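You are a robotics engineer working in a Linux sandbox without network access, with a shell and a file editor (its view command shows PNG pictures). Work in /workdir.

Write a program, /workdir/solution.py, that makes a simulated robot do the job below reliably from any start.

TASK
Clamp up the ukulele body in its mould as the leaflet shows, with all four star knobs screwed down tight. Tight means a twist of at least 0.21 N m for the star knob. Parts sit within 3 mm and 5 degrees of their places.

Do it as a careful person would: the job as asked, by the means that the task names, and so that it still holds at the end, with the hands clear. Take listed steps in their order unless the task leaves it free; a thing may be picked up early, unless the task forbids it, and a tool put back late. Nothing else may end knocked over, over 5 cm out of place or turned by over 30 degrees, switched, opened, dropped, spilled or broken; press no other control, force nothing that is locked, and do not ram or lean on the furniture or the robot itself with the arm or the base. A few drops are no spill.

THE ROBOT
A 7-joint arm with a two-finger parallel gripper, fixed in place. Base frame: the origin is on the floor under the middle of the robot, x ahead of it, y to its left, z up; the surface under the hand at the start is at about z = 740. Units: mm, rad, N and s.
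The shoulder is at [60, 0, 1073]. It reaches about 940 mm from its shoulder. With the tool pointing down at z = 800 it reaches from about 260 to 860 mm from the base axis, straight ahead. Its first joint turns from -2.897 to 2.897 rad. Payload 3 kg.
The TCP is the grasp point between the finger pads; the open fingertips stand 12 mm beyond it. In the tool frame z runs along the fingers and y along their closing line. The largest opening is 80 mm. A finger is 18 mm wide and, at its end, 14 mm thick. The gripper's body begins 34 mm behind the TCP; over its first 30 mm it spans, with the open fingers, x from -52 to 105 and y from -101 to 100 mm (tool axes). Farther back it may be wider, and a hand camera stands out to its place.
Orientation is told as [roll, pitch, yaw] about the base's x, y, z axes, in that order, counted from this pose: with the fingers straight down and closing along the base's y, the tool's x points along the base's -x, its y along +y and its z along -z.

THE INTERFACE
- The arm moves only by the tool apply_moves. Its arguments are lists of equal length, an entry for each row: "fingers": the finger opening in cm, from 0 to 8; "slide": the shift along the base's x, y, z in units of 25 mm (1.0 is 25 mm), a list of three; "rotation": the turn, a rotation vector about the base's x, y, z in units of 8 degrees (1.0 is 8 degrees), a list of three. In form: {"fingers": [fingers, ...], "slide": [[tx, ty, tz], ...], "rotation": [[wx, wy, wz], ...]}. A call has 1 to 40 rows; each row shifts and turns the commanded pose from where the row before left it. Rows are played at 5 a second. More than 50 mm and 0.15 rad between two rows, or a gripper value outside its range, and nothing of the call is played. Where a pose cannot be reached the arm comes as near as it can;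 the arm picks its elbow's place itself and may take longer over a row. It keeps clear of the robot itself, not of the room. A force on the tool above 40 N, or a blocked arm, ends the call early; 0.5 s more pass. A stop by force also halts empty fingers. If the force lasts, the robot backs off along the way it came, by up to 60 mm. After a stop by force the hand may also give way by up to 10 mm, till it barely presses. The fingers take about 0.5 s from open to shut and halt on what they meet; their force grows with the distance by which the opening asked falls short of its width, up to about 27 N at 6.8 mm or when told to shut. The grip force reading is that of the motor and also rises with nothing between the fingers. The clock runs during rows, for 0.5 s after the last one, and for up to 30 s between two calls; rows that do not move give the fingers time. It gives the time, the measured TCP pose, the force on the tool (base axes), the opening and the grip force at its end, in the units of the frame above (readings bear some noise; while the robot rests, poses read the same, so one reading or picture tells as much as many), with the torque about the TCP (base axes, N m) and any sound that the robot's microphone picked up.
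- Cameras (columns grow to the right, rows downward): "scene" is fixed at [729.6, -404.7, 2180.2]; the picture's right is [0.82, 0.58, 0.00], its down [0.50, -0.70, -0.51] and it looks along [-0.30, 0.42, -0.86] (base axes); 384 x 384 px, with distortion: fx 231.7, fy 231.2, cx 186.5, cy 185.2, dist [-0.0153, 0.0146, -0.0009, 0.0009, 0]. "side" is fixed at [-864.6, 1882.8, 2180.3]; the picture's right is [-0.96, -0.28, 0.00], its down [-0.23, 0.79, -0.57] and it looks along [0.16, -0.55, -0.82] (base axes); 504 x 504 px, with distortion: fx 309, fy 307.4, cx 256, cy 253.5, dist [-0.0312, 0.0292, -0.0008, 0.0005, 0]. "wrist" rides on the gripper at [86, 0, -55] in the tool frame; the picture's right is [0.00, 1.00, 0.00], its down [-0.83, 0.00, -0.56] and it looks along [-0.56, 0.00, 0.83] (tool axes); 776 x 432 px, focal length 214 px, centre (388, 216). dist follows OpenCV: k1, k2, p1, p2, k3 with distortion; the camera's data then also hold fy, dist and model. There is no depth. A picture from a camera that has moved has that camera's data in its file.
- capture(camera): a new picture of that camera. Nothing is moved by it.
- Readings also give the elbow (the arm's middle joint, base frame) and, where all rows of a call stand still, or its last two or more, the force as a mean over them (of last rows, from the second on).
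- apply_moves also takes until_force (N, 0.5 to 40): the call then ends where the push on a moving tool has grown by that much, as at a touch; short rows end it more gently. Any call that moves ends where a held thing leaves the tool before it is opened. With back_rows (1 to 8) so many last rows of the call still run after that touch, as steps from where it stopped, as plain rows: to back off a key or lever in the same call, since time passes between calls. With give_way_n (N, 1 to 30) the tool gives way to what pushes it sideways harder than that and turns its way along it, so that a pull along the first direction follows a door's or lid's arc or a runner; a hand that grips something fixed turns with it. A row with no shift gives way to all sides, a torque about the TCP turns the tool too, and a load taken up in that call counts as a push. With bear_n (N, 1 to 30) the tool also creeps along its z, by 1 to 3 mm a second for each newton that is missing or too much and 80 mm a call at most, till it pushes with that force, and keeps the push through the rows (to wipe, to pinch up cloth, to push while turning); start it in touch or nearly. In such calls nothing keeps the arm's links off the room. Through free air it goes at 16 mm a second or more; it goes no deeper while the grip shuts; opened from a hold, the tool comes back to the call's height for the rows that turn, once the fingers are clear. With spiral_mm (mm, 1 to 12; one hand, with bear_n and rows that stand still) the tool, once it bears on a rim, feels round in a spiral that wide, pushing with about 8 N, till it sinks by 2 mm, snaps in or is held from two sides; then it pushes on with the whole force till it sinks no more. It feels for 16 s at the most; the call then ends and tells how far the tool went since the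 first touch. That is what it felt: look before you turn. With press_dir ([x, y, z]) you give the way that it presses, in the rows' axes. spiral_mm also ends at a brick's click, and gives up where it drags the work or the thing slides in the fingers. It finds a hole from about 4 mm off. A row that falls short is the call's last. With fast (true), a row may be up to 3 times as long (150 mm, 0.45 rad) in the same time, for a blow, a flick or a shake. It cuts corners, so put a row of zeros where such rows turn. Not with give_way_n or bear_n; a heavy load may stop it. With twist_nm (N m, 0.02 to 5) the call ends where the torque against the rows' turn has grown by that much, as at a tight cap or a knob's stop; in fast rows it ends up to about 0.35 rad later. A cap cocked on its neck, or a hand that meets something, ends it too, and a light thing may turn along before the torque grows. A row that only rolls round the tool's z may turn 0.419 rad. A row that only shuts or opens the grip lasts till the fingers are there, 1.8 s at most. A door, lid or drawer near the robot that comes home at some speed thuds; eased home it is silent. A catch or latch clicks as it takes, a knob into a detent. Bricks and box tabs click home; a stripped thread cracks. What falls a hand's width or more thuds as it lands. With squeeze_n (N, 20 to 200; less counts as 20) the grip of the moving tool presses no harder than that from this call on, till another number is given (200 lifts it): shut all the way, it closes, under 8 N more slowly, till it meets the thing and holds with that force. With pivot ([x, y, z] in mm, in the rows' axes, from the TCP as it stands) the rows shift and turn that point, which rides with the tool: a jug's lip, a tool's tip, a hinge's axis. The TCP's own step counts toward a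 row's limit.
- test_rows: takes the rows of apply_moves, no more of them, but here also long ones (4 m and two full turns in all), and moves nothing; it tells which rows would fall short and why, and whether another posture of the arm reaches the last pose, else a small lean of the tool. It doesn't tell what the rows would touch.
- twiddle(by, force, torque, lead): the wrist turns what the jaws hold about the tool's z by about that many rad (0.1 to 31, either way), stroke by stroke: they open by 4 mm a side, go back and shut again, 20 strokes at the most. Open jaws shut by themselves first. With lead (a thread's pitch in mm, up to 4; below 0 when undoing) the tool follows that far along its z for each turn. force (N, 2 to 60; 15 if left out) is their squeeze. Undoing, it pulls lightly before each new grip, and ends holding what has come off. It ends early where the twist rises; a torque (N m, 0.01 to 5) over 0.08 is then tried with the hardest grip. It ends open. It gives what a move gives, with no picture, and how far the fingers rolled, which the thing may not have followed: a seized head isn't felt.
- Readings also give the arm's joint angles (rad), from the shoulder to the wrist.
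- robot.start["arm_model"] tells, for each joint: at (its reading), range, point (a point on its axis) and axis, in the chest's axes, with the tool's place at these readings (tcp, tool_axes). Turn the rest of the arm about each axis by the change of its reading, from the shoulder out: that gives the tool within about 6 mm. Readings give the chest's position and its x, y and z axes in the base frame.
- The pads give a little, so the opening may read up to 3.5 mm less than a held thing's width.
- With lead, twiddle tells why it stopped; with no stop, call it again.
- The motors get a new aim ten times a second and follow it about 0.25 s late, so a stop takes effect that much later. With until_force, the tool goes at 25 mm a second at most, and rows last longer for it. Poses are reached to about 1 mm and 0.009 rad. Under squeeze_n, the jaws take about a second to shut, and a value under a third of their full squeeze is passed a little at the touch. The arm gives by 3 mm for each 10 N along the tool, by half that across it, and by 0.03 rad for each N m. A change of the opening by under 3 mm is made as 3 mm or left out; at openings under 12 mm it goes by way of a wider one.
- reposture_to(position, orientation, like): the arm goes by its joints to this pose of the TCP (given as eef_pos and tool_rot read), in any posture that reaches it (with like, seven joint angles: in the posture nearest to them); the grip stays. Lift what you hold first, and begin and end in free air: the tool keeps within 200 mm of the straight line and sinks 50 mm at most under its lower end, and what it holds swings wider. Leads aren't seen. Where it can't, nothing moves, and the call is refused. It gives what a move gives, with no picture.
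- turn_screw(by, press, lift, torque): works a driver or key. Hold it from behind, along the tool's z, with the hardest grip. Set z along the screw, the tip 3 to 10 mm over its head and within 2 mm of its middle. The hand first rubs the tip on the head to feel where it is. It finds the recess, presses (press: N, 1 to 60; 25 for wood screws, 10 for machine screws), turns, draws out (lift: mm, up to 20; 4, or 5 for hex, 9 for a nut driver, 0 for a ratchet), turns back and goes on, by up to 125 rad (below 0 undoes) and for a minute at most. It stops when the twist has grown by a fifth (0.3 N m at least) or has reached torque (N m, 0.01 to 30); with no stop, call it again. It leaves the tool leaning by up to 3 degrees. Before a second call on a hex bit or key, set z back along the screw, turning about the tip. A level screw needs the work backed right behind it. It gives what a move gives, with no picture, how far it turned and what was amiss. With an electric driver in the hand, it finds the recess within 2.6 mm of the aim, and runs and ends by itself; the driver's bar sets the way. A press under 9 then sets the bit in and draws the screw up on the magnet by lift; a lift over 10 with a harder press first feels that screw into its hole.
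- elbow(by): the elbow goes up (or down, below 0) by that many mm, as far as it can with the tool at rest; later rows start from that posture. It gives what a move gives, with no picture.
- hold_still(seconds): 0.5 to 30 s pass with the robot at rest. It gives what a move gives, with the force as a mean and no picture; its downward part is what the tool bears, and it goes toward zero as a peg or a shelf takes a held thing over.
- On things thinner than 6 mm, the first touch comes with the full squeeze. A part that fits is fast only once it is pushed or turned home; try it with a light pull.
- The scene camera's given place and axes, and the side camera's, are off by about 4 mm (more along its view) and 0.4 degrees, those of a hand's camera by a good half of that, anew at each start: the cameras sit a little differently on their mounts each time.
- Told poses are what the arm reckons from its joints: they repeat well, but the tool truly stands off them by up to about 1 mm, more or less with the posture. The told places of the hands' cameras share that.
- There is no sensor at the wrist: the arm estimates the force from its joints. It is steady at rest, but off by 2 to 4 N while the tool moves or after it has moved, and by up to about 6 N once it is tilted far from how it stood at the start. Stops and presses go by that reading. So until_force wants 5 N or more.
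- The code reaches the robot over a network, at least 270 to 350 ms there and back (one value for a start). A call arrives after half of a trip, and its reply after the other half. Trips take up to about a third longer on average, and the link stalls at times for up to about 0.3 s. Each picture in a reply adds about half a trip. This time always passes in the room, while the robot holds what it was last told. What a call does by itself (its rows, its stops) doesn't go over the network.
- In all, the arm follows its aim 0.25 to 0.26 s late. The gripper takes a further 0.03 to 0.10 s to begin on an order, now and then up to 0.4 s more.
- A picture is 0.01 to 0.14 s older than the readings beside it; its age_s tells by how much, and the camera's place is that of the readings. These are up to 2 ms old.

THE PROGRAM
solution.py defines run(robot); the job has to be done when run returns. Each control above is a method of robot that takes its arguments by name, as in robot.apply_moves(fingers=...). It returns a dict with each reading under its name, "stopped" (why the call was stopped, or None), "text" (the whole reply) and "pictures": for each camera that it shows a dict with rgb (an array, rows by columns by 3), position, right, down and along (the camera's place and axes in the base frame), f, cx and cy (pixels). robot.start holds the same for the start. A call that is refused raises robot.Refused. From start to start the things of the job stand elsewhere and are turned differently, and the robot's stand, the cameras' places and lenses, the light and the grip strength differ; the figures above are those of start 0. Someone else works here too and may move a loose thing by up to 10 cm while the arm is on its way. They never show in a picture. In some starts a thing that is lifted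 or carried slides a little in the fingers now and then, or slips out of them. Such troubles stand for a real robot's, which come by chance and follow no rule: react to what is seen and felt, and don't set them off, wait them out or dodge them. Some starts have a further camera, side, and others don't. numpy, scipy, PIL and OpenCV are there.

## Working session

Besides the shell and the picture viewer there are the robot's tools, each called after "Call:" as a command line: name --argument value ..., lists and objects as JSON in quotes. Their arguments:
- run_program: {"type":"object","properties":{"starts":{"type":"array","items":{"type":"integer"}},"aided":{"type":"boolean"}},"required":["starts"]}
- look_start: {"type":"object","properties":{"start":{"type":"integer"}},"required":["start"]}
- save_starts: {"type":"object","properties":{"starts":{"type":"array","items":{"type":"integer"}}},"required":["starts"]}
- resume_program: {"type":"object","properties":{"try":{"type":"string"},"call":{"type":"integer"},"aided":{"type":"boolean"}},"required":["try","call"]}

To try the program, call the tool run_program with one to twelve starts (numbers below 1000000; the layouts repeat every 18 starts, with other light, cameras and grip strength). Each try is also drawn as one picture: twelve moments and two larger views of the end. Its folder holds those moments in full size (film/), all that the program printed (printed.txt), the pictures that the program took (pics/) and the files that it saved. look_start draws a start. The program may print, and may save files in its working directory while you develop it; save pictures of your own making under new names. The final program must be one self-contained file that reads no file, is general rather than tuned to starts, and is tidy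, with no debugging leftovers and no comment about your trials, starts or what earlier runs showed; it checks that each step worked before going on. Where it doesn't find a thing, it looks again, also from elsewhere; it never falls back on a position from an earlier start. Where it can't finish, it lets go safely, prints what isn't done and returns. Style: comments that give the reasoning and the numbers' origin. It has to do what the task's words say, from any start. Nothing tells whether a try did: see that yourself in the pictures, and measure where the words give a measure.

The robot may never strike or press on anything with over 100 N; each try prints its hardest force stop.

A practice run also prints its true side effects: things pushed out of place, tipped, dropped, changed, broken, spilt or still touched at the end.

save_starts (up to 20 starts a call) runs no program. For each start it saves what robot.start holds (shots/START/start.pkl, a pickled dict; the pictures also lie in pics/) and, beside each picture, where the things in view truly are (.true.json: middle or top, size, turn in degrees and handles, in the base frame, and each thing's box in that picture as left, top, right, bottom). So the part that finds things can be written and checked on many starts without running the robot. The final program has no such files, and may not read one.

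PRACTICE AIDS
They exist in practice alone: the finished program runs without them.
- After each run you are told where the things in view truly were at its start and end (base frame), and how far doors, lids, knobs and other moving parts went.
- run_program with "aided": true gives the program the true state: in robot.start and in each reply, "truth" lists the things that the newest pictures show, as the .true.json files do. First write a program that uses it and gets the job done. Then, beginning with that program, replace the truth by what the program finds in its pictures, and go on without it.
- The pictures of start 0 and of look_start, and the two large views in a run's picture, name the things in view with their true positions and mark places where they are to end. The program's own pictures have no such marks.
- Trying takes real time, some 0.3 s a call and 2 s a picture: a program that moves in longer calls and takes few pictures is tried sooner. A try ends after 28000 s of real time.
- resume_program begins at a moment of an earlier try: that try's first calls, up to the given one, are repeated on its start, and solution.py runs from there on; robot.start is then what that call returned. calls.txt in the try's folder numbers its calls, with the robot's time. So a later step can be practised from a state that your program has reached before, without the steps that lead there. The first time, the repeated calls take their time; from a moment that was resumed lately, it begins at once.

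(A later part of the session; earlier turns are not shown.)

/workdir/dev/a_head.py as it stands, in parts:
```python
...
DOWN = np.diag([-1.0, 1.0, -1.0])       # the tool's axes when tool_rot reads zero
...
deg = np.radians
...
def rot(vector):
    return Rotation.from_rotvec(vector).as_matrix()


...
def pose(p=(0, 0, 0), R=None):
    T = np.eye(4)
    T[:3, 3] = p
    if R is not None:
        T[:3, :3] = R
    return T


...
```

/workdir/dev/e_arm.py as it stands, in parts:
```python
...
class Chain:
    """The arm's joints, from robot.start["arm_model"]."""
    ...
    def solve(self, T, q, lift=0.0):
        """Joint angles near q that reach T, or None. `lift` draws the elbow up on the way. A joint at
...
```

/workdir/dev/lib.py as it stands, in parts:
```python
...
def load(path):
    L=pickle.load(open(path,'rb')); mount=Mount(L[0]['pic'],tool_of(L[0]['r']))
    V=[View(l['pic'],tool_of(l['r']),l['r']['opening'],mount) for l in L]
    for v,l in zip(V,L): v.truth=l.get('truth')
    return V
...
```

```bash
cd /workdir; cat dev/h_job.py
```

```text
# ----------------------------------------------------------------------------
# The job
# ----------------------------------------------------------------------------
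# The twist that ends a stroke. The arm's torque reading strays by up to 0.2 N m, which
# still leaves more than the 0.21 N m that the task asks for.
TWIST = 0.45


class Job(Workplace):
    grip = None      # how the load is held

    # -- Looking ---------------------------------------------------------------
    def refit(self, part, view, spread=(3, 3, 1, 0.02, 0.02, 0.05)):
        """Corrects the pose of a part that isn't in the hand. Returns the share of it that is borne out."""
        T, share = fit([view], part.shape, part.T, spread, self.screens(view, part), (7, 5, 3, 2, 1.5),
                       max(1.2, part.radius / 40))
        say('  refit', part.name, gap(part.T, T) * DEG, share)  #DBG
        part.T = T
        return share

    def see_load(self, view):
        """Measures how the part sits in the fingers. It can only slide along the pads and pivot on them."""
        part, tool = self.load, view.tool
        if view.opening < self.grip.least:
            raise Dropped(f"the {part.name} is gone from the fingers")
        if self.grip.askew:
            return
        # A knob may also spin between the pads till it lies on its lobes.
        spins, axes, others = [0], tool[:3, :3], self.screens(view, part)
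        if part.shape is KNOB:
            spins, up = (0, 15, 30, 45), (tool @ part.held)[:3, 2]
            axes = squared(np.c_[np.cross(axes[:, 1], up), axes[:, 1], up])

        def rated(T, reaches=(6, 4, 2.5, 1.5)):
            T, share = fit([view], part.shape, T, (2, 0.4, 2, 0.03, 0.06, 0.03 if len(spins) == 1 else 0.3), others,
                           reaches, 1.5, axes)
            # Lines in the background may suit a wrong pose, so the less it has moved the likelier it is.
            moved = np.linalg.norm(part.strays(T, tool @ part.held), axis=1).max()
            return share - min(0.007 * moved, 0.12), T

        found = [rated(tool @ part.held), rated(tool @ part.held, (2.5, 1.5))]
        for enough, swing, travel in ((0.82, 30, 8), (0.6, 80, 16)):
            if max(rating for rating, _ in found) < enough:
                stances = [pose(R=tool[:3, :3] @ rot(Y * deg(angle))) @ part.held @ flat(0, 0, 0, deg(spin))
                           for angle in np.arange(-swing, swing + 0.1, min(120 / part.radius, 5)) for spin in spins]
                spots = carry(tool, [(x, 0, z) for x in range(-travel, travel + 1, 2) for z in range(-6, travel + 5, 2)])
                found += map(rated, sweep([Grain(view, [])], part.shape, stances, spots, 2, 3))
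        share, T = max(found, key=lambda fitted: fitted[0])
        say('  held', carry(inv(tool) @ T @ inv(part.held), 0 * Z), gap(part.held, inv(tool) @ T)[3:] * 57.3, share, self.arm.opening)  #DBG
        if share < 0.45:
            raise Trouble(f"can't make out how the {part.name} is held")
        part.held = inv(tool) @ T

    def see_mould(self, view):
        """The mould as the hand sees it from here, which takes out the arm's own error of about a millimetre."""
        T, share = fit([view], MOULD, self.mould.T, (1.5, 1.5, 1, 0.003, 0.003, 0.005), self.screens(view, self.mould),
                       (3, 2, 1.5), 3)
        say('  mould', carry(T, RIM * Z) - carry(self.mould.T, RIM * Z), gap(self.mould.T, T)[3:] * 57.3, share)  #DBG
        return T

    # -- Taking and putting down -------------------------------------------------
    def planner(self, part):
        if part.radius < 100:
            spot = self.free_spot(part)
            staged = [shifted(T, spot) for T in part.stances(part.ups, deg(30))]
        else:      # a big part has room only on a rest; for either bar the nearer one is free by then
            staged = [self.mould.T @ (BAR_HOMES[0] if part.shape is BAR else part.home)]
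        return Planner(self.arm.chain, self.space(part), part, self.mould.T @ part.seat, staged)

    def plan(self, part):
        """The next move for a part, and whether that takes it to its seat."""
        planner = self.planner(part)
        for stops in (0, 1, 2, 3, None) if planner.takeable(part.T) else (None,):
            move = planner.anyhow(part.T) if stops is None else planner.way(part.T, stops)
            if move:
                say('plan', part.name, 'stops', stops, 'cost', move.cost, 'grip', move.grip.T[:3, 3], move.grip.T[:3, 1], 'tilt', np.degrees(np.arccos(-np.array([(move.start @ move.grip.T)[2, 2], (move.end @ move.grip.T)[2, 2]]).clip(-1, 1))))  #DBG
                return move, stops == 0
        raise Missing(f"can't get a grip on the {part.name}")

    def take(self, part, move):
        """Looks at the part from close by, since it may have been moved, grips it and lifts it."""
        arm, grip = self.arm, move.grip
        part.T, arm.fingers = move.start, grip.before
        self.travel(backed(part.T @ grip.T, Planner.HOVER))
        share = self.refit(part, arm.look())
        moved, turned = apart(move.start, part.T)
        # A dark part in the hand's shadow shows few edges; that they lie where they should is then enough.
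        if share < (0.45 if moved < 2 and turned < 0.05 else 0.62):
            self.lose(part, move.start)
            raise Trouble(f"the {part.name} isn't where it was")
        if moved > 5:
            raise Trouble(f"the {part.name} has shifted")
        goal = part.T @ grip.T
        arm.line(backed(goal, 14))
        if arm.creep(goal, 4) and apart(goal, arm.tool)[0] > (5 if grip.askew else 2):
            arm.line(backed(arm.aim, 40))
            self.lose(part, part.T)
            raise Trouble(f"something is in the way of the grip on the {part.name}")
        arm.set_fingers(0)
        say('  gripped', arm.opening, arm.force, gap(goal, arm.tool) * DEG)  #DBG
        if not grip.least < arm.opening < grip.width + 3.5:
            arm.set_fingers(grip.before)
            arm.line(backed(arm.aim, 40))
            self.lose(part, part.T)
            raise Trouble(f"the fingers missed the {part.name}")
        part.held, self.load, self.grip = inv(grip.T), part, grip
        arm.line(raised(arm.aim, 30), 10)

    def let_go(self):
        arm, part = self.arm, self.load
        part.T, self.load = arm.tool @ part.held, None
        arm.set_fingers(self.grip.after)
        arm.line(backed(arm.aim, 45))

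    def set_down(self, part, end):
        arm = self.arm
        self.travel(raised(end, 30) @ inv(part.held))
        self.see_load(arm.look())
        goal = end @ inv(part.held)
        goal = raised(goal, max(0.3, 0.8 - self.space().over_ground(goal[None], hand_boxes(self.grip.after))[0]))
        arm.line(raised(goal, 12 if self.grip.askew else 6))
        stop = arm.creep(goal, 2.5)
        say('  set down', stop and stop[:18], arm.force, gap(goal, arm.tool) * DEG)  #DBG
        self.let_go()
        # It may have toppled.
        part.T = end
        if self.refit(part, arm.look(), (3, 3, 1, 0.02, 0.02, 0.2)) < 0.75:
            self.lose(part, end)
        else:
            part.T = self.settled(part, part.T)

    def park(self):
        """Puts the load down on a free place, whichever way it is held."""
        part = self.load
        self.arm.creep(raised(self.arm.aim, part.depth + 5), 5)
        end = self.planner(part).resting(inv(part.held), self.grip.after)
        if end is None:
            raise Missing(f"there is no room to put the {part.name} down")
        self.set_down(part, end)

    # -- Fitting -------------------------------------------------------------------
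    def feel_down(self, goal, depth, sway):
        """Lowers the load 4 mm past the tops of its pins or the edge of its slot, `depth` above the goal.
        To find the way in, it first strokes to and fro in ever new directions, bearing with 2 to 7 N.
        Rows under 1 mm aren't played, and each is doubled for the arm to follow."""
        if sway:
            rows = [shifted(goal, Z * (depth - z) + sway * rot(Z * k * deg(155)) @ X)
                    for k, z in enumerate(np.linspace(0.5, 2.3, 15))]
            self.arm.play([T for T in rows for _ in range(2)], until_force=16)
        return self.arm.play([raised(goal, depth - 4)] * 2, until_force=8)

    def enter(self, part, seat):
        """Gets the part onto its pins or into its slot, which have no lead-in. A long part that catches
        at one end pivots in the fingers without any force to be felt: a picture tells."""
        arm = self.arm
        for sway in (0, 1.0, 1.5, 1.0, 2.0, 1.5, 2.5):
            goal = seat @ inv(part.held)
            if self.space().hand_clear(raised(goal, 3), self.grip.after) < 0:
                raise Trouble(f"the {part.name} has slid too far in the fingers")
            arm.line(raised(goal, part.depth + 3), 8)
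            stop = self.feel_down(goal, part.depth, sway)
            self.see_load(arm.look())
            heights = part.strays(arm.tool @ part.held, seat)[:, 2]
            say('  enter', sway, stop and stop[:18], arm.force, 'heights', heights.min() - part.depth, heights.max() - part.depth, self.off(seat))  #DBG
            if heights.max() < part.depth - 1.8:
                return
            arm.line(raised(arm.aim, max(part.depth + 2 - heights.min(), 3)), 8)
        raise Trouble(f"the {part.name} doesn't go in")

    def off(self, seat):  #DBG
        return (np.kron(np.eye(2), self.mould.T[:3, :3].T) @ gap(seat, self.arm.tool @ self.load.held)) * DEG  #DBG

    def seat(self, part, end):
        """Brings the held part to its seat, lets go and checks that it stays there."""
        arm, first, second = self.arm, part is self.parts[0], part is self.parts[1]
        nominal = inv(self.mould.T) @ end
        # The spreader passes the short brace's pockets on their neck side and slides under them.
        # The second side passes the ends of the first a little wide, above the mould's rim.
        aside, height = (-24 * Y, 36) if part.shape is SPREADER else (-3 * X, 41) if second else (0 * X, None)
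        self.travel(raised(self.mould.T @ shifted(nominal, aside), part.over) @ inv(part.held))
        view = arm.look()
        self.see_load(view)
        M = self.see_mould(view)
        # The sides go in a little short of the mould's wall, so as not to catch on its rim.
        seat = M @ shifted(nominal, -1.5 * X if first else 0.5 * X if second else 0 * X)
        if height:
            arm.line(raised(M @ shifted(nominal, aside), height) @ inv(part.held), 8)
            arm.creep(raised(seat, height) @ inv(part.held))
        self.enter(part, seat)
        # The fingertips reach 1.5 mm under a washer, and a knob stops at the start of its thread.
        stop = arm.creep(raised(seat, 2.5 if part.shape is WASHER else THREAD - 2 if part.shape is KNOB else 0.5) @ inv(part.held))
        if first:
            arm.creep(M @ shifted(nominal, 0.7 * X + 0.5 * Z) @ inv(part.held))
        say('  down', stop and stop[:18], arm.force, self.off(seat))  #DBG
        self.let_go()
        self.check(part, raised(M @ nominal, THREAD if part.shape is KNOB else 0))

    def check(self, part, seat):
        """A single picture mixes up height and slant, so it is asked whether it fits the part in its seat
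        about as well as in any pose nearby."""
        view, left = self.arm.look(), part.T
        part.T = seat
        in_seat, seated = self.refit(part, view, (0.5, 0.5, 0.3, 0.002, 0.002, 0.2 if part.shape is KNOB else 0.005)), part.T
        part.T = left
        anywhere = self.refit(part, view, (3, 3, 3, 0.05, 0.05, 0.05))
        say('==', part.name, in_seat, anywhere, gap(seat, seated) * DEG, gap(seat, part.T) * DEG)  #DBG
        if in_seat > max(0.55, anywhere - 0.15) and apart(seat, seated)[0] < 2.5:
            part.T, part.done = seated, True
            return
        if anywhere < 0.62:
            self.lose(part, left)
        raise Trouble(f"the {part.name} isn't in its seat")

    def install(self, part):
        """Takes a part to its seat. After any trouble it begins anew from how things then lie."""
        for _ in range(16):
            try:
                if self.load:
                    self.park()
                if part.T is None:
                    self.hunt([part], part.last_seen)
                if part.T is None:
                    raise Missing(f"can't find the {part.name}")
                move, last = self.plan(part)
                self.take(part, move)
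                (self.seat if last else self.set_down)(part, move.end)
            except Missing:
                raise
            except Trouble as trouble:
                say('TROUBLE', trouble, self.arm.opening, carry(inv(self.mould.T), self.arm.tool[:3, 3]), self.arm.reply['text'][-160:].replace('\n', ' | '))  #DBG
                if self.load and (isinstance(trouble, Dropped) or self.arm.opening < self.grip.least):
                    self.lose(part, self.arm.tool @ part.held)
            if part.done:
                return
        raise Missing(f"the {part.name} won't go in")

    # -- Screwing the knobs down -----------------------------------------------------
    def straddle(self, knob):
        """Brings the open fingers round a knob on its stud, with the wrist wound back a quarter turn
        from its middle. The axis is taken halfway between the stud as surveyed and the knob as seen."""
        arm, stud = self.arm, carry(self.mould.T, knob.seat[:3, 3])
        upright = flat(*(stud + knob.T[:3, 3])[:2] / 2, knob.T[2, 3], yaw_of(knob.T))
        postures = [(T, arm.chain.posture(T)) for T in upright @ knob.twins @ knob.grips[0].T]
        goal = min([(T, q) for T, q in postures if q is not None],
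                   key=lambda found: abs(found[1][6] - arm.chain.range[6].mean() + np.pi / 2))[0]
        arm.fingers = 40
        self.travel(raised(goal, 30))
        if arm.creep(goal, 6) and apart(goal, arm.tool)[0] > 3:
            raise Trouble("the fingers don't get round a star knob")
        return goal

    def stroke(self, begin, angle, rows):
        """Turns the knob, pressing a little so that its thread takes, and goes back with open fingers.
        Tells whether the knob held back: the twist ended the stroke, or the lobes forced the jaws apart,
        which with their 15 mm lever takes 0.3 N m even of a weak grip of 20 N."""
        arm = self.arm
        arm.set_fingers(0)
        width = arm.opening
        stopped = arm.play([raised(begin, -0.4 * a) @ flat(0, 0, 0, a) for a in angle * np.arange(1, rows + 1) / rows],
                           twist_nm=TWIST)
        say('    stroke', stopped and stopped[:30], (arm.tool[:3, :3].T @ arm.reply['torque']), arm.force, arm.opening, arm.joints[6])  #DBG
        held_back = width > 20 and ("torque" in (stopped or "") or arm.opening > width + 1.5)
        turned = wrap(yaw_of(begin) - yaw_of(arm.tool) - angle / 2) + angle / 2
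        arm.set_fingers(40)
        back = int(abs(turned) / 0.4) + 1
        arm.glide([raised(begin, -PITCH * turned / (2 * np.pi)) @ flat(0, 0, 0, turned * k / back) for k in range(back)[::-1]])
        return held_back

    def wind(self, knob, strokes, angle=np.pi, rows=8):
        """Gives a knob so many strokes, or fewer if it holds back. Half a turn is three lobes, so the
        fingers meet its flats again. Returns whether it held back, and its height above its seat."""
        arm, begin, stopped = self.arm, self.straddle(knob), False
        while strokes and not stopped:
            strokes, stopped = strokes - 1, self.stroke(begin, angle, rows)
            begin, knob.T = (raised(T, -PITCH * angle / (2 * np.pi) * (not stopped)) for T in (begin, knob.T))
        view = arm.look()
        arm.line(raised(arm.aim, 30))
        others = self.screens(view, knob)
        # It may have stayed behind, if its thread didn't take at once.
        T, share = max((fit([view], KNOB, knob.T @ flat(0, 0, z, deg(spin)), (1, 1, 2, 0.01, 0.01, 0.2), others,
                            (6, 4, 2.5, 1.5), 1.2) for spin in (0, 15, 30, 45) for z in (0, 2.5)),
                       key=lambda found: found[1])
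        say('  knob', gap(self.mould.T @ knob.seat, T) * DEG, share)  #DBG
        if share < 0.55:
            raise Trouble("a star knob isn't to be seen on its stud")
        knob.T = T
        return stopped, T[2, 3] - knob.seat[2, 3]

    def run_down(self, knob):
        """Spins a knob down to just above its washer. Any further and it would lever the bar about
        the soundboard's edge, lifting the other end above the start of the thread."""
        height = knob.T[2, 3] - knob.seat[2, 3]
        for _ in range(6):
            if height < 2.2:
                return
            _, height = self.wind(knob, int(np.clip(round((height - 1.7) / (PITCH / 2)), 1, 6)))
        raise Trouble("a star knob doesn't run down its thread")

    def tighten(self):
        """Goes crosswise round the knobs, a stroke at a time, till each has held back. Then each must
        hold back a short slow stroke as well, and be seen down on its washer. Both strokes end between
        two flats, where slipping jaws show."""
        knobs = [self.parts[k] for k in (-4, -1, -3, -2)]
        loose = knobs
        for _ in range(14):
            if loose:
                loose = [knob for knob in loose if not self.wind(knob, 1, deg(200), 16)[0]]
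                continue
            tries = [self.wind(knob, 1, deg(25), 8) for knob in knobs]
            loose = [knob for knob, (stopped, height) in zip(knobs, tries) if not stopped or height > 1.8]
            if not loose:
                return
        raise Trouble("a star knob doesn't come tight")

    # -- The whole -------------------------------------------------------------------
    def persist(self, step, *arguments):
        """Does a step with empty fingers, and again if it goes wrong."""
        for left in (2, 1, 0):
            try:
                return step(*arguments)
            except Trouble as trouble:
                say('TROUBLE', trouble)  #DBG
                if not left:
                    raise
                self.withdraw(40)

    def withdraw(self, height):
        """Puts down what is held, opens the fingers and lifts the hand."""
        if self.load:
            try:
                self.park()
            except Trouble:
                # Lowered till it touches, it is at least not dropped.
                self.arm.creep(raised(self.arm.aim, BENCH - self.arm.aim[2, 3]), 5)
                self.let_go()
        self.arm.set_fingers(max(self.arm.fingers, 40))
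        self.arm.creep(raised(self.arm.aim, height), 5)

    def work(self):
        self.persist(self.survey)
        self.persist(self.take_stock)
        self.assemble()

    def assemble(self):
        for part in self.parts:
            if not part.done:
                self.install(part)
            if part.shape is KNOB:
                self.persist(self.run_down, part)
        self.persist(self.tighten)
```

```bash
cd /workdir; cat dev/mkstate.py dev/lib.py dev/t28.py; grep -n "washer\|TROUBLE\|unw" runs/025_start0/log.txt | cut -c1-260 | head -40
```

```text
# usage: mkstate.py run picture# ndone [call] -> dev/xs.py
exec(open('/workdir/dev/lib.py').read())
import base64,zlib
run=sys.argv[1]; D=pickle.load(open(f'/workdir/runs/{run}/close.pkl','rb')); l=D['log'][int(sys.argv[2])-1]; n=int(sys.argv[3])
st=pickle.load(open(f"/workdir/shots/{int(run.split('start')[1].split('_')[0])%18}/start.pkl",'rb'))
st={k:v for k,v in st.items() if k in('arm_model','chest position','chest axes','pictures')}
p=dict(st['pictures']['wrist']); p['rgb']=np.full((8,8,3),100,np.uint8); st['pictures']={'wrist':p}
S=dict(start=st,mount=D['mount'],M=D['M'],leaflet=l['leaflet'],parts=l['parts'],done=[k<n for k in range(19)],call=l.get('call') or int(sys.argv[4]))
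open('/workdir/dev/xs.py','w').write(f"\nSTATE={base64.b64encode(zlib.compress(pickle.dumps(S))).decode()!r}\n"); print('call',S['call'])
import glob,os,pickle,sys,json
_g=globals(); say=print; import numpy as np; DEG=np.array([1,1,1,57.3,57.3,57.3])
for _f in sorted(glob.glob('/workdir/dev/[a-w]_*.py')):
    exec(compile(open(_f).read(),_f,'exec'),_g)
np.set_printoptions(precision=2,suppress=True,linewidth=170)
def tool_of(r): return pose(r['eef_pos'],Rotation.from_euler('xyz',r['tool_rot']).as_matrix()@DOWN)
def load(path):
    L=pickle.load(open(path,'rb')); mount=Mount(L[0]['pic'],tool_of(L[0]['r']))
    V=[View(l['pic'],tool_of(l['r']),l['r']['opening'],mount) for l in L]
    for v,l in zip(V,L): v.truth=l.get('truth')
    return V
def grid(ims,n):
    ims=list(ims)
    while len(ims)%n: ims.append(ims[0]*0)
    return np.vstack([np.hstack(ims[k:k+n]) for k in range(0,len(ims),n)])
def show(v,C,w,h,s,bodies=(),gamma=.7,others=(),past_hand=True,spacing=2.0,pts=None,text=None):
    c=v.project(np.array(C,float))
    M=np.array([[1/s,0,c[0]-w/2/s],[0,1/s,c[1]-h/2/s]])
    im=cv2.warpAffine(np.ascontiguousarray(v.rgb[:,:,::-1]),M,(w,h),flags=cv2.INTER_CUBIC|cv2.WARP_INVERSE_MAP)
    im=(255*(im/255.)**gamma).astype(np.uint8)
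    def dot(p,col):
        q=(p-c)*s+[w/2,h/2]
        if np.all(np.abs(q)<1e4): cv2.circle(im,tuple(int(x) for x in np.round(q*16)),16,col,-1,cv2.LINE_AA,4)
    for k,(b,T) in enumerate(bodies):
        e=Edges(v,b,T,list(others)+[x for j,x in enumerate(bodies) if j!=k],spacing,past_hand)
        for p in e.pixels: dot(p,(0,255,0))
    if pts is not None:
        for p in v.project(pts): dot(p,(255,0,255))
    if text: cv2.putText(im,str(text),(3,14),0,.5,(0,255,255),1,cv2.LINE_AA)
    return im
def survey(i):
    f,M,T=pickle.load(open('/workdir/dev/surveys.pkl','rb'))[i]; V=load('/workdir/'+f); V[0].mount.T=T
    return V,M
def close(path):
    D=pickle.load(open(path,'rb')); m=Mount(D['log'][0]['pic'],np.eye(4)); m.T=D['mount']
    V=[View(l['pic'],l['tool'],l['opening'],m) for l in D['log']]
    for v,l in zip(V,D['log']): v.__dict__.update({k:x for k,x in l.items() if k not in('pic','tool','opening')})
    return V,D['M']
# world of a run at a picture
exec(open('/workdir/dev/t27.py').read().split("if __name__")[0])
def world(run,i=-1):
    V,M=close(f'/workdir/runs/{run}/close.pkl'); w=job(V[i],M); w.arm=type('A',(),{})(); w.V=V
    w.arm.chain=Chain(pickle.load(open(f'/workdir/shots/{int(run.split("start")[1])%18}/start.pkl','rb'))); return w
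12:[14 c43 134s]   unwind [-0.17  0.35 -0.54  2.3   0.34  0.56 -0.44] [-0.87  0.3   0.13  2.31 -0.07  0.53 -0.15] 11.16
13:[14 c44 135s]   unwound [-0.84  0.3   0.1   2.31 -0.05  0.53 -0.17] [ 0.1   0.    0.1   0.1  -0.06  0.  ]
15:[15 c46 136s] TROUBLE the bent side isn't where it was 13.3 [  20.8  -371.49  853.4 ] 2.314, -0.047, 0.531, -0.169] | elbow: [181.0, -122.0, 1350.9] | chest position: [-0.1, 0.0, 1072.9] | chest axes: [[1.0, 0.0, 0.0], [0.0, 1.0, 0.0], [0.0, 0.0, 1.0]]
54:[32 c131 324s]   unwind [-1.42  0.29  0.77  2.46 -0.42  0.52 -0.29] [-0.72  0.2   0.11  2.47 -0.05  0.47 -0.56] 10.21
55:[32 c132 325s]   unwound [-0.69  0.2   0.09  2.47 -0.04  0.48 -0.56] [ 0.4   0.2  -0.4   0.23  0.23  0.23]
80:[42 c184 452s]   unwind [-1.32  0.24  0.67  2.49 -0.31  0.48 -0.4 ] [-0.73  0.18  0.11  2.5  -0.03  0.46 -0.59] 6.06
81:[42 c185 453s]   unwound [-0.71  0.18  0.1   2.5  -0.02  0.47 -0.6 ] [-0.3   0.5  -0.1   0.11  0.17  0.06]
110:[53 c245 538s]   unwind [-1.29  0.34  0.62  2.46 -0.45  0.44 -0.29] [-0.72  0.27  0.11  2.48 -0.06  0.4  -0.57] 6.79
111:[53 c246 539s]   unwound [-0.72  0.27  0.1   2.48 -0.04  0.4  -0.58] [ 0.6  -0.2   0.    0.23  0.   -0.06]
125:[58 c274 571s]   unwind [-0.45  0.05  0.63  2.8  -0.1   0.3   0.27] [ 0.05  0.04  0.15  2.8  -0.02  0.3   0.21] 1.0
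136:[61 c285 584s]   unwind [-0.44 -0.07  0.67  2.81  0.14  0.4   0.09] [ 0.04 -0.06  0.16  2.81  0.05  0.39  0.16] 1.07
137:[61 c286 585s]   unwound [-0.13 -0.06  0.34  2.81  0.08  0.39  0.14] [ 0.5   0.1   0.18 -0.06  0.06  0.  ]
160:[69 c325 622s]   unwind [-0.04  0.37  0.53  2.37 -0.41  0.48 -2.11] [ 0.4   0.32  0.12  2.38 -0.09  0.44 -2.33] 5.06
161:[69 c326 623s]   unwound [ 0.36  0.32  0.15  2.38 -0.11  0.45 -2.32] [ 0.1   0.    0.4  -0.01 -0.06 -0.11]
215:[89 c430 806s] plan washer stops 0 cost 3.1 grip [0. 0. 9.] [0. 1. 0.] tilt [0. 0.]
216:[90 c433 809s]   refit washer [ 0.67  0.63 -0.15  0.06 -0.19 -0.05] 0.92
223:[93 c449 820s]   refit washer [-0.55 -0.4  -0.13 -0.   -0.01  0.  ] 0.83
224:[93 c449 820s]   refit washer [-1.31 -0.34 -2.54 -1.11 -0.67  0.33] 0.82
225:[93 c449 820s] == washer 0.83 0.82 [-0.55 -0.4  -0.13 -0.   -0.01  0.  ] [-0.7  -0.44  0.06 -0.95 -0.35  0.21]
226:[93 c449 823s] plan washer stops 0 cost 3.32 grip [0. 0. 9.] [0. 1. 0.] tilt [0. 0.]
227:[94 c452 825s]   refit washer [ 0.59  0.49 -0.16 -0.04 -0.2  -0.09] 0.92
229:[94 c457 830s] TROUBLE the arm didn't get where it was sent 19.9 [-99.63  66.45 891.2 ] ad) | joints allow a turn about the tool's z of: [0.0, -3.316] | chest position: [-0.1, 0.0, 1072.9] | chest axes: [[1.0, 0.0, 0.0], [0.0, 1.0, 0.0], [0.0, 0.0, 1.0]]
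230:[94 c459 832s] TROUBLE the arm didn't get where it was sent 19.6 [  21.16 -289.39  774.3 ] ] | joints allow a turn about the tool's z of: [4.014, -3.316] | chest position: [-0.1, 0.0, 1072.9] | chest axes: [[1.0, 0.0, 0.0], [0.0, 1.0, 0.0], [0.0, 0.0, 1.0]
233:[96 c469 840s]   refit washer [ 1.53 -0.43 -0.06 -0.07 -0.36  0.72] 0.92
234:[96 c469 842s] plan washer stops 0 cost 7.78 grip [ 0.   0.  11.4] [0. 1. 0.] tilt [0. 0.]
235:[97 c472 844s]   refit washer [ 0.14 -0.47 -0.26 -0.3  -0.3  -0.01] 0.92
237:[97 c477 850s] TROUBLE the arm didn't get where it was sent 20.6 [-97.88  39.45 892.1 ] s allow a turn about the tool's z of: [1.222, -2.618] | chest position: [-0.1, 0.1, 1072.9] | chest axes: [[1.0, 0.0001, 0.0], [-0.0001, 1.0, 0.0], [0.0, 0.0, 1.0]]
238:[97 c479 853s] TROUBLE the arm didn't get where it was sent 20.6 [  20.76 -289.29  776.4 ] ] | joints allow a turn about the tool's z of: [4.014, -3.316] | chest position: [-0.1, 0.0, 1072.9] | chest axes: [[1.0, 0.0, 0.0], [0.0, 1.0, 0.0], [0.0, 0.0, 1.0]
241:[99 c490 861s]   refit washer [ 0.32 -0.3  -0.11 -0.12 -0.22  3.12] 0.92
242:[99 c490 863s] plan washer stops 0 cost 7.79 grip [ 0.   0.  11.4] [0. 1. 0.] tilt [0. 0.]
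243:[100 c493 865s]   refit washer [ 0.32 -0.52  0.25 -0.33 -0.24  0.17] 0.9
245:[100 c498 870s] TROUBLE the arm didn't get where it was sent 19.6 [-103.45   56.26  890.1 ] oints allow a turn about the tool's z of: [1.571, 0.0] | chest position: [0.0, 0.0, 1072.9] | chest axes: [[1.0, 0.0001, 0.0], [-0.0001, 1.0, 0.0], [0.0, 0.0, 1.0]]
246:[100 c500 873s]   unwind [ 1.24 -0.96 -1.97  2.35 -1.33  0.89 -0.29] [-0.72  0.35  0.09  2.47 -0.1   0.32 -1.06] 280.05
247:[100 c501 876s]   unwound [-0.71  0.35  0.09  2.47 -0.1   0.32 -1.06] [-0.3   0.   -0.2   0.04  0.16  0.11]
250:[102 c509 881s]   refit washer [ 0.12  0.07 -0.2   0.   -0.24 -0.86] 0.92
251:[102 c509 882s] plan washer stops 0 cost 7.78 grip [ 0.   0.  11.4] [0. 1. 0.] tilt [0. 0.]
252:[103 c512 884s]   refit washer [ 0.15 -0.25 -0.16 -0.22 -0.25  0.15] 0.92
254:[103 c517 890s] TROUBLE the arm didn't get where it was sent 19.6 [-103.05   55.46  892.  ] ints allow a turn about the tool's z of: [1.571, 0.0] | chest position: [-0.1, 0.0, 1072.9] | chest axes: [[1.0, 0.0001, 0.0], [-0.0001, 1.0, 0.0], [0.0, 0.0, 1.0]]
255:[103 c519 894s]   unwind [ 1.24 -0.96 -1.96  2.35 -1.33  0.89 -0.29] [-0.72  0.35  0.09  2.47 -0.1   0.32 -1.06] 280.11
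256:[103 c520 896s]   unwound [-0.71  0.35  0.08  2.47 -0.1   0.32 -1.06] [-0.28  0.02 -0.46 -0.14  0.04 -0.15]
```

```bash
cd /workdir; cat > dev/t31.py <<'E'
exec(open('/workdir/dev/lib.py').read())
for i in (0,3,8,12,18,21,26,30):
    st=pickle.load(open(f'shots/{i}/start.pkl','rb')); c=Chain(st); print(i,c.shoulder,c.wrist,c.span,c.range[3])
st=pickle.load(open(f'shots/0/start.pkl','rb')); c=Chain(st)
for r in (265,285,315):
  for z in (835,851,880,910):
    out=[]
    for lean,spin in ((0,0),(8,0),(12,0),(12,30),(12,60),(18,0),(18,30),(18,60),(24,0),(24,60),(24,90)):
        T=pose((60+r,0,z),rot(Z*deg(spin))@rot(Y*deg(lean))@DOWN)
        q=np.array([0,0.4,0,1.8,0,0.94,0]); q=c.solve(T,q,0.5)
        out.append('  -  ' if q is None else f'{q[3]:.2f}/{q[2]:.1f}/{q[5]:.1f}')
    print(r,z,*out)
E
python3 dev/t31.py
```

```text
0 [  59.9    0.  1072.9] [  83.57   27.56 -207.01] 719.4021604203306 [0.1  3.04]
3 [  60.1     0.02 1072.9 ] [  78.9    38.95 -206.99] 719.3181474481605 [0.1  3.04]
8 [  60.2    -0.18 1073.1 ] [  79.62   37.54 -207.01] 719.2972038458679 [0.1  3.04]
12 [  60.2    -0.08 1073.  ] [  60.65   63.69 -207.03] 719.3801004864979 [0.1  3.04]
18 [  60.2     0.12 1073.  ] [  78.32  -40.14 -206.98] 719.3451539361095 [0.1  3.04]
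21 [  60.1     0.12 1073.  ] [  87.93   -1.99 -206.95] 719.3721359065994 [0.1  3.04]
26 [  60.1    0.1 1073.1] [  85.84  -19.43 -206.97] 719.3429006895979 [0.1  3.04]
30 [  60.      0.12 1073.2 ] [  88.      2.26 -207.  ] 719.3987248570603 [0.1  3.04]
265 835 3.02/-1.5/0.7 3.02/-1.1/0.5 3.01/-0.0/0.5 3.02/0.0/0.5 3.02/-0.8/0.5 2.94/-0.0/0.6 2.95/0.0/0.6 3.00/0.0/0.5 2.86/-0.0/0.8 2.95/0.1/0.6 3.02/-0.2/0.5
265 851 3.02/-1.5/1.0 3.02/-1.0/0.6 3.01/-0.0/0.6 3.02/-0.1/0.6 3.02/-0.8/0.6 2.94/-0.0/0.7 2.96/0.0/0.7 3.01/0.1/0.6 2.86/-0.0/0.8 2.96/0.1/0.7 3.02/-0.6/0.7
265 880 3.02/-1.4/1.4 3.02/-0.9/0.7 3.00/-0.0/0.7 3.02/0.0/0.7 3.02/-0.8/0.8 2.93/-0.0/0.8 2.95/0.0/0.8 3.01/0.1/0.7 2.86/-0.0/0.9 2.96/0.1/0.8 3.02/-0.8/0.9
265 910 3.02/-1.3/1.3 3.02/-0.6/0.8 2.98/-0.0/0.8 3.00/0.0/0.8 3.02/-0.5/0.9 2.91/-0.0/0.9 2.94/0.0/0.9 3.00/0.0/0.8 2.84/-0.0/1.0 2.95/0.1/0.9 3.02/-0.7/1.0
285 835 3.02/-1.2/0.3 2.99/-0.0/0.4 2.94/-0.0/0.5 2.96/0.0/0.5 2.99/0.0/0.4 2.87/-0.0/0.7 2.89/0.0/0.6 2.94/0.0/0.5 2.80/-0.0/0.8 2.89/0.1/0.7 2.97/0.1/0.5
285 851 3.02/-1.1/0.5 2.99/-0.0/0.5 2.95/-0.0/0.6 2.96/0.0/0.6 3.00/0.1/0.5 2.87/-0.0/0.7 2.89/0.0/0.7 2.95/0.1/0.6 2.80/-0.0/0.8 2.90/0.1/0.7 2.99/0.1/0.6
285 880 3.02/-1.1/0.7 2.99/-0.0/0.6 2.94/-0.0/0.7 2.96/0.0/0.7 3.00/0.0/0.6 2.87/-0.0/0.8 2.89/0.0/0.8 2.95/0.1/0.7 2.80/-0.0/0.9 2.90/0.1/0.8 3.01/0.1/0.6
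285 910 3.02/-0.9/0.8 2.97/-0.0/0.8 2.93/-0.0/0.8 2.94/0.0/0.8 2.99/0.0/0.7 2.85/-0.0/0.9 2.88/0.0/0.9 2.94/0.1/0.8 2.78/-0.0/1.0 2.89/0.1/0.9 3.01/0.1/0.8
315 835 2.99/-0.0/0.2 2.90/-0.0/0.4 2.85/-0.0/0.5 2.87/0.0/0.5 2.90/0.0/0.4 2.78/-0.0/0.7 2.80/0.0/0.6 2.85/0.0/0.6 2.71/-0.0/0.8 2.80/0.0/0.7 2.88/0.0/0.5
315 851 2.99/-0.0/0.3 2.90/-0.0/0.5 2.85/-0.0/0.6 2.87/0.0/0.6 2.91/0.0/0.5 2.78/-0.0/0.7 2.80/0.0/0.7 2.86/0.0/0.6 2.71/-0.0/0.9 2.81/0.0/0.7 2.90/0.1/0.6
315 880 2.99/-0.0/0.4 2.90/-0.0/0.6 2.85/-0.0/0.7 2.87/0.0/0.7 2.91/0.0/0.6 2.78/-0.0/0.8 2.80/0.0/0.8 2.86/0.1/0.7 2.70/-0.0/0.9 2.81/0.1/0.8 2.92/0.1/0.6
315 910 2.98/-0.0/0.6 2.88/-0.0/0.7 2.84/-0.0/0.8 2.85/0.0/0.8 2.90/0.0/0.7 2.76/-0.0/0.9 2.79/0.0/0.9 2.85/0.1/0.8 2.69/-0.0/1.0 2.80/0.1/0.9 2.92/0.1/0.7
```

```bash
cd /workdir; grep -n "spreader\|TROUBLE\|unw" runs/025_start10/log.txt | cut -c1-230 | head -24; cat dev/t27.py | head -20; cat dev/t19.py; cat v/loose.txt | head -40
```

```text
4:[10 c30 97s] found waist spreader 0.88 at [ 262.  -261.6  749.3] up [-0.  1.  0.] x [-0.23  0.97 -0.  ]
41:[41 c124 435s]   unwind [-0.28 -0.14  0.79  2.74 -0.18  0.9  -0.42] [ 0.34 -0.1   0.16  2.74 -0.28  0.91 -0.34] 2.96
42:[41 c125 436s]   unwound [ 0.33 -0.1   0.16  2.74 -0.28  0.91 -0.34] [ 0.1  -0.1   0.2  -0.03 -0.04 -0.03]
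47:[46 c140 469s]   unwind [ 0.79 -0.29  0.56  2.94 -0.37  0.71 -0.75] [ 1.16 -0.25  0.15  2.92 -0.53  0.76 -0.63] 1.96
48:[46 c141 470s]   unwound [ 1.13 -0.25  0.18  2.92 -0.52  0.75 -0.64] [ 0.1 -0.1  0.4 -0.   0.   0. ]
52:[48 c147 489s]   unwind [ 0.58  0.05  0.76  2.54 -0.59  0.87 -0.67] [ 1.25  0.03  0.09  2.55 -0.55  0.85 -0.69] 1.35
53:[48 c148 489s]   unwound [ 1.19  0.03  0.16  2.55 -0.56  0.85 -0.69] [-0.22  0.17  0.17 -0.09  0.02 -0.09]
179:[147 c476 1222s]   unwind [ 0.99  0.33 -0.63  2.55 -0.37  0.15 -1.85] [ 0.4   0.27 -0.11  2.5  -0.87  0.26 -1.48] 9.13
180:[147 c477 1223s]   unwound [ 0.38  0.27 -0.09  2.49 -0.87  0.27 -1.48] [ 0.    0.3   0.5   0.08  0.02 -0.27]
181:[147 c479 1225s]   unwind [-1.23  1.2   0.99  2.21 -2.88 -0.14 -1.96] [-0.13  0.33  0.18  2.53  1.94  0.76  0.29] 120.64
184:[148 c486 1230s]   unwind [-1.13  1.22  1.    2.17 -2.78 -0.1  -2.01] [-0.05  0.37  0.19  2.46  1.99  0.72  0.32] 119.45
199:[154 c515 1291s] plan waist spreader stops 3 cost 11.1 grip [23.9   7.65  0.  ] [0. 0. 1.] tilt [0. 0.]
200:[155 c518 1298s]   refit waist spreader [-0.76 -0.12  0.07 -0.02  0.12 -0.  ] 0.97
204:[157 c531 1308s]   refit waist spreader [ 1.21  0.26 -1.    0.74 -0.54  0.35] 0.98
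205:[157 c531 1315s] plan waist spreader stops 2 cost 7.95 grip [-26.02  11.42   0.  ] [0. 0. 1.] tilt [45. 45.]
206:[158 c534 1319s]   refit waist spreader [-0.89 -0.61 -1.44  1.78 -1.15 -0.08] 0.97
209:[158 c539 1327s] TROUBLE a part slipped from the fingers 0.0 [  -9.59 -299.27  856.9 ] 3.0] | chest axes: [[1.0, 0.0, 0.0], [0.0, 1.0, 0.0], [0.0, 0.0, 1.0]] | stopped in row 28: the held thing left the tool; the commanded pos
211:[161 c548 1337s] found waist spreader 0.95 at [   2.8 -308.3  762. ] up [ 0.  1. -0.] x [ 0.87 -0.5   0.  ]
212:[161 c548 1344s] plan waist spreader stops 2 cost 8.04 grip [-26.02  11.42   0.  ] [0. 0. 1.] tilt [45. 45.]
213:[162 c551 1347s]   refit waist spreader [-0.41 -0.29 -2.16 -0.71  3.31  0.15] 0.93
217:[164 c564 1362s]   refit waist spreader [-0.01  1.49  0.57 -0.7  -1.34 -3.59] 0.97
218:[164 c564 1364s] plan waist spreader stops 1 cost 4.21 grip [ 1.76  0.   14.43] [-0. -1. -0.] tilt [54. 36.]
219:[165 c568 1368s]   refit waist spreader [ 0.53 -0.66 -0.06  0.18 -0.05  3.  ] 0.98
223:[167 c582 1380s]   refit waist spreader [ 0.64  0.29  0.26 -0.01  0.2   0.1 ] 0.95
# all in-hand pictures: prior fit vs best alternative
exec(open('/workdir/dev/lib.py').read())
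cv2.setNumThreads(1)
def job(v,M):
    w=Job.__new__(Job); w.mould=Thing('m',MOULD,M); w.board=Thing('b',WORKBOARD+RESTS,M,screen=[box(*BOARD_X,-BOARD_Y,BOARD_Y,BENCH,BOARD-2)]); w.leaflet=Thing('l',LEAFLET,v.leaflet); w.parts=K; w.load=None
    for p,(T,H) in zip(K,v.parts):
        p.T,p.held=T,H
        if H is not None: w.load=p
    return w
K=kit()
if __name__=='__main__':
  for run in sys.argv[1:]:
    V,M=close(f'/workdir/runs/{run}/close.pkl')
    for i,v in enumerate(V):
        w=job(v,M); part=w.load
        if part is None or part.shape is KNOB: continue
        tool=v.tool; others=w.screens(v,part); T0=tool@part.held
        rated=lambda T: fit([v],part.shape,T,(2,.4,2,.03,.06,.03),others,(6,4,2.5,1.5),1.5,tool[:3,:3])
        T,s=rated(T0); s0=borne_out([v],part.shape,T0,others,1.5)
        if s>=.85: continue
exec(open('/workdir/dev/lib.py').read())
import time
cv2.setNumThreads(1)
class W(Job):
    def __init__(s,i):
        D=pickle.load(open(f'/workdir/v/stock{i}.pkl','rb')); M=D['M']; s.mould=Thing('m',MOULD,M); s.board=Thing('b',WORKBOARD+RESTS,M); s.leaflet=Thing('l',LEAFLET,D['leaflet']); s.parts=kit(); s.load=None
        s.arm=type('A',(),{})(); s.arm.chain=Chain(pickle.load(open(f'/workdir/shots/{i}/start.pkl','rb')))
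        for p,T in zip(s.parts,D['parts']): p.T=T
if __name__=='__main__':
  out=[]; say=lambda *a: out.append(a)
  for i in map(int,sys.argv[1:]):
    w=W(i); s=''
    for p in w.parts:
        if p.T is not None:
            t=time.time()
            try:
                m,last=w.plan(p); a=out[-1]
                if not last or m.cost>4.5: s+=f" {p.name[:6]}:{a[3]} c{m.cost:.1f} t{a[-1].round().astype(int)} {time.time()-t:.0f}s;"
            except Missing: s+=f" {p.name[:6]}:NONE {time.time()-t:.0f}s;"
        p.T=w.mould.T@p.seat
    print(i,s,flush=True)
layout 0 leaflet [315.  90.] -10
   2 neck b at [ 281.7 -268.5  750.8] up [0. 1. 0.] x [-0.12  0.99  0.  ] r 696
   3 tail b at [ 273.9 -161.5  750.6] up [ 0.01  1.   -0.01] x [-0.1   0.99  0.01] r 657
   4 waist  at [ 263.8 -401.2  749.3] up [0. 1. 0.] x [0.25 0.97 0.  ] r 738
   15 star k at [ 76.5 487.6 749.5] up [0. 0. 1.] x [0.72 0.69 0.  ] r 675
   16 star k at [-136.4  420.   762.2] up [0. 0. 1.] x [0.98 0.18 0.  ] r 497
   17 star k at [ 30.8 480.2 753.4] up [-0.  1.  0.] x [-0.98  0.22 -0.  ] r 640
   18 star k at [-71.4 473.1 752.9] up [-0.32  0.61  0.73] x [-0.08  0.95 -0.32] r 575
layout 1 leaflet [288.  15.] 1
   2 neck b at [ 221.  -187.3  777.2] up [-0. -0.  1.] x [ 0.07  1.   -0.  ] r 669
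   3 tail b at [ 264.  -331.6  747. ] up [-0.  1.  0.] x [ 0.54  0.84 -0.  ] r 750
   4 waist  at [ 183.3 -281.3  764.7] up [-0. -0.  1.] x [ 0.22  0.98 -0.  ] r 657
   15 star k at [152.1 450.1 762.2] up [ 0. -0.  1.] x [ 1.   -0.04  0.  ] r 780
   16 star k at [ 53.3 472.4 751.5] up [ 0.16 -0.25  0.95] x [ 0.81 -0.56  0.16] r 725
   17 star k at [217.2 447.4 762.2] up [ 0. -0.  1.] x [ 0.68 -0.73  0.  ] r 829
   18 star k at [-87.7 480.8 753.1] up [ 0.87  0.5  -0.  ] x [-0.49 -0.09  0.87] r 646
layout 2 leaflet [274.  -1.] -2
   2 neck b at [ 181.4 -228.2  777.2] up [ 0. -0.  1.] x [-0.55  0.83  0.  ] r 718
   3 tail b at [ 265.1 -297.9  764.5] up [-0.  0.  1.] x [ 0.98  0.2  -0.  ] r 822
   4 waist  at [ 260.2 -377.7  749.3] up [ 0.  1. -0.] x [-0.22  0.98  0.  ] r 854
   15 star k at [135.3 423.3 762.2] up [-0.  0.  1.] x [ 1.    0.05 -0.  ] r 731
   16 star k at [ -6.  422.7 762.2] up [-0.  0.  1.] x [ 0.7  -0.71 -0.  ] r 615
   17 star k at [-99.8 387.3 762.2] up [-0.  0.  1.] x [ 0.99 -0.14 -0.  ] r 520
   18 star k at [-39.9 473.7 749.5] up [-0.  0.  1.] x [ 1.   -0.08 -0.  ] r 623
layout 3 leaflet [306.  73.] 4
   2 neck b at [ 190.2 -242.4  777.2] up [-0.  0.  1.] x [-0.31  0.95 -0.  ] r 584
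   3 tail b at [ 277.  -251.3  747. ] up [-0.  1. -0.] x [ 0.44  0.9  -0.  ] r 670
   4 waist  at [ 227.3 -348.   764.7] up [-0. -0.  1.] x [ 0.57  0.82 -0.  ] r 657
   15 star k at [ -6.4 453.5 762.2] up [-0. -0.  1.] x [ 0.92  0.4  -0.  ] r 636
   16 star k at [ 46.5 431.  762.2] up [-0. -0.  1.] x [ 0.87  0.49 -0.  ] r 650
   17 star k at [132.4 520.1 753.3] up [0.03 0.   1.  ] x [0.68 0.73 0.03] r 773
   18 star knob missing [(array([-150.,  305.,  752.]), 54), (array([ -5., 455., 762.]), 0), (array([ 48., 432., 762.]), 0)]
layout 4 leaflet [289.  51.] -2
   2 neck b at [ 260.1 -278.3  764.5] up [-0.  0.  1.] x [-0.33  0.95 -0.  ] r 820
   3 tail b at [ 251.8 -349.3  764.5] up [-0. -0.  1.] x [ 0.33  0.94 -0.  ] r 837
   4 waist  at [ 198.  -315.1  764.7] up [ 0. -0. -1.] x [ 0.18 -0.98  0.  ] r 774
   15 star k at [-123.5  402.2  762.2] up [-0. -0.  1.] x [ 0.88  0.48 -0.  ] r 577
   16 star k at [-71.3 428.8 762.2] up [-0. -0.  1.] x [ 0.82  0.58 -0.  ] r 633
   17 star k at [123.6 478.2 749.5] up [-0. -0.  1.] x [ 0.69  0.72 -0.  ] r 812
   18 star k at [252.1 421.4 751.9] up [-0.   0.8  0.6] x [ 0.62  0.78 -0.  ] r 887
```

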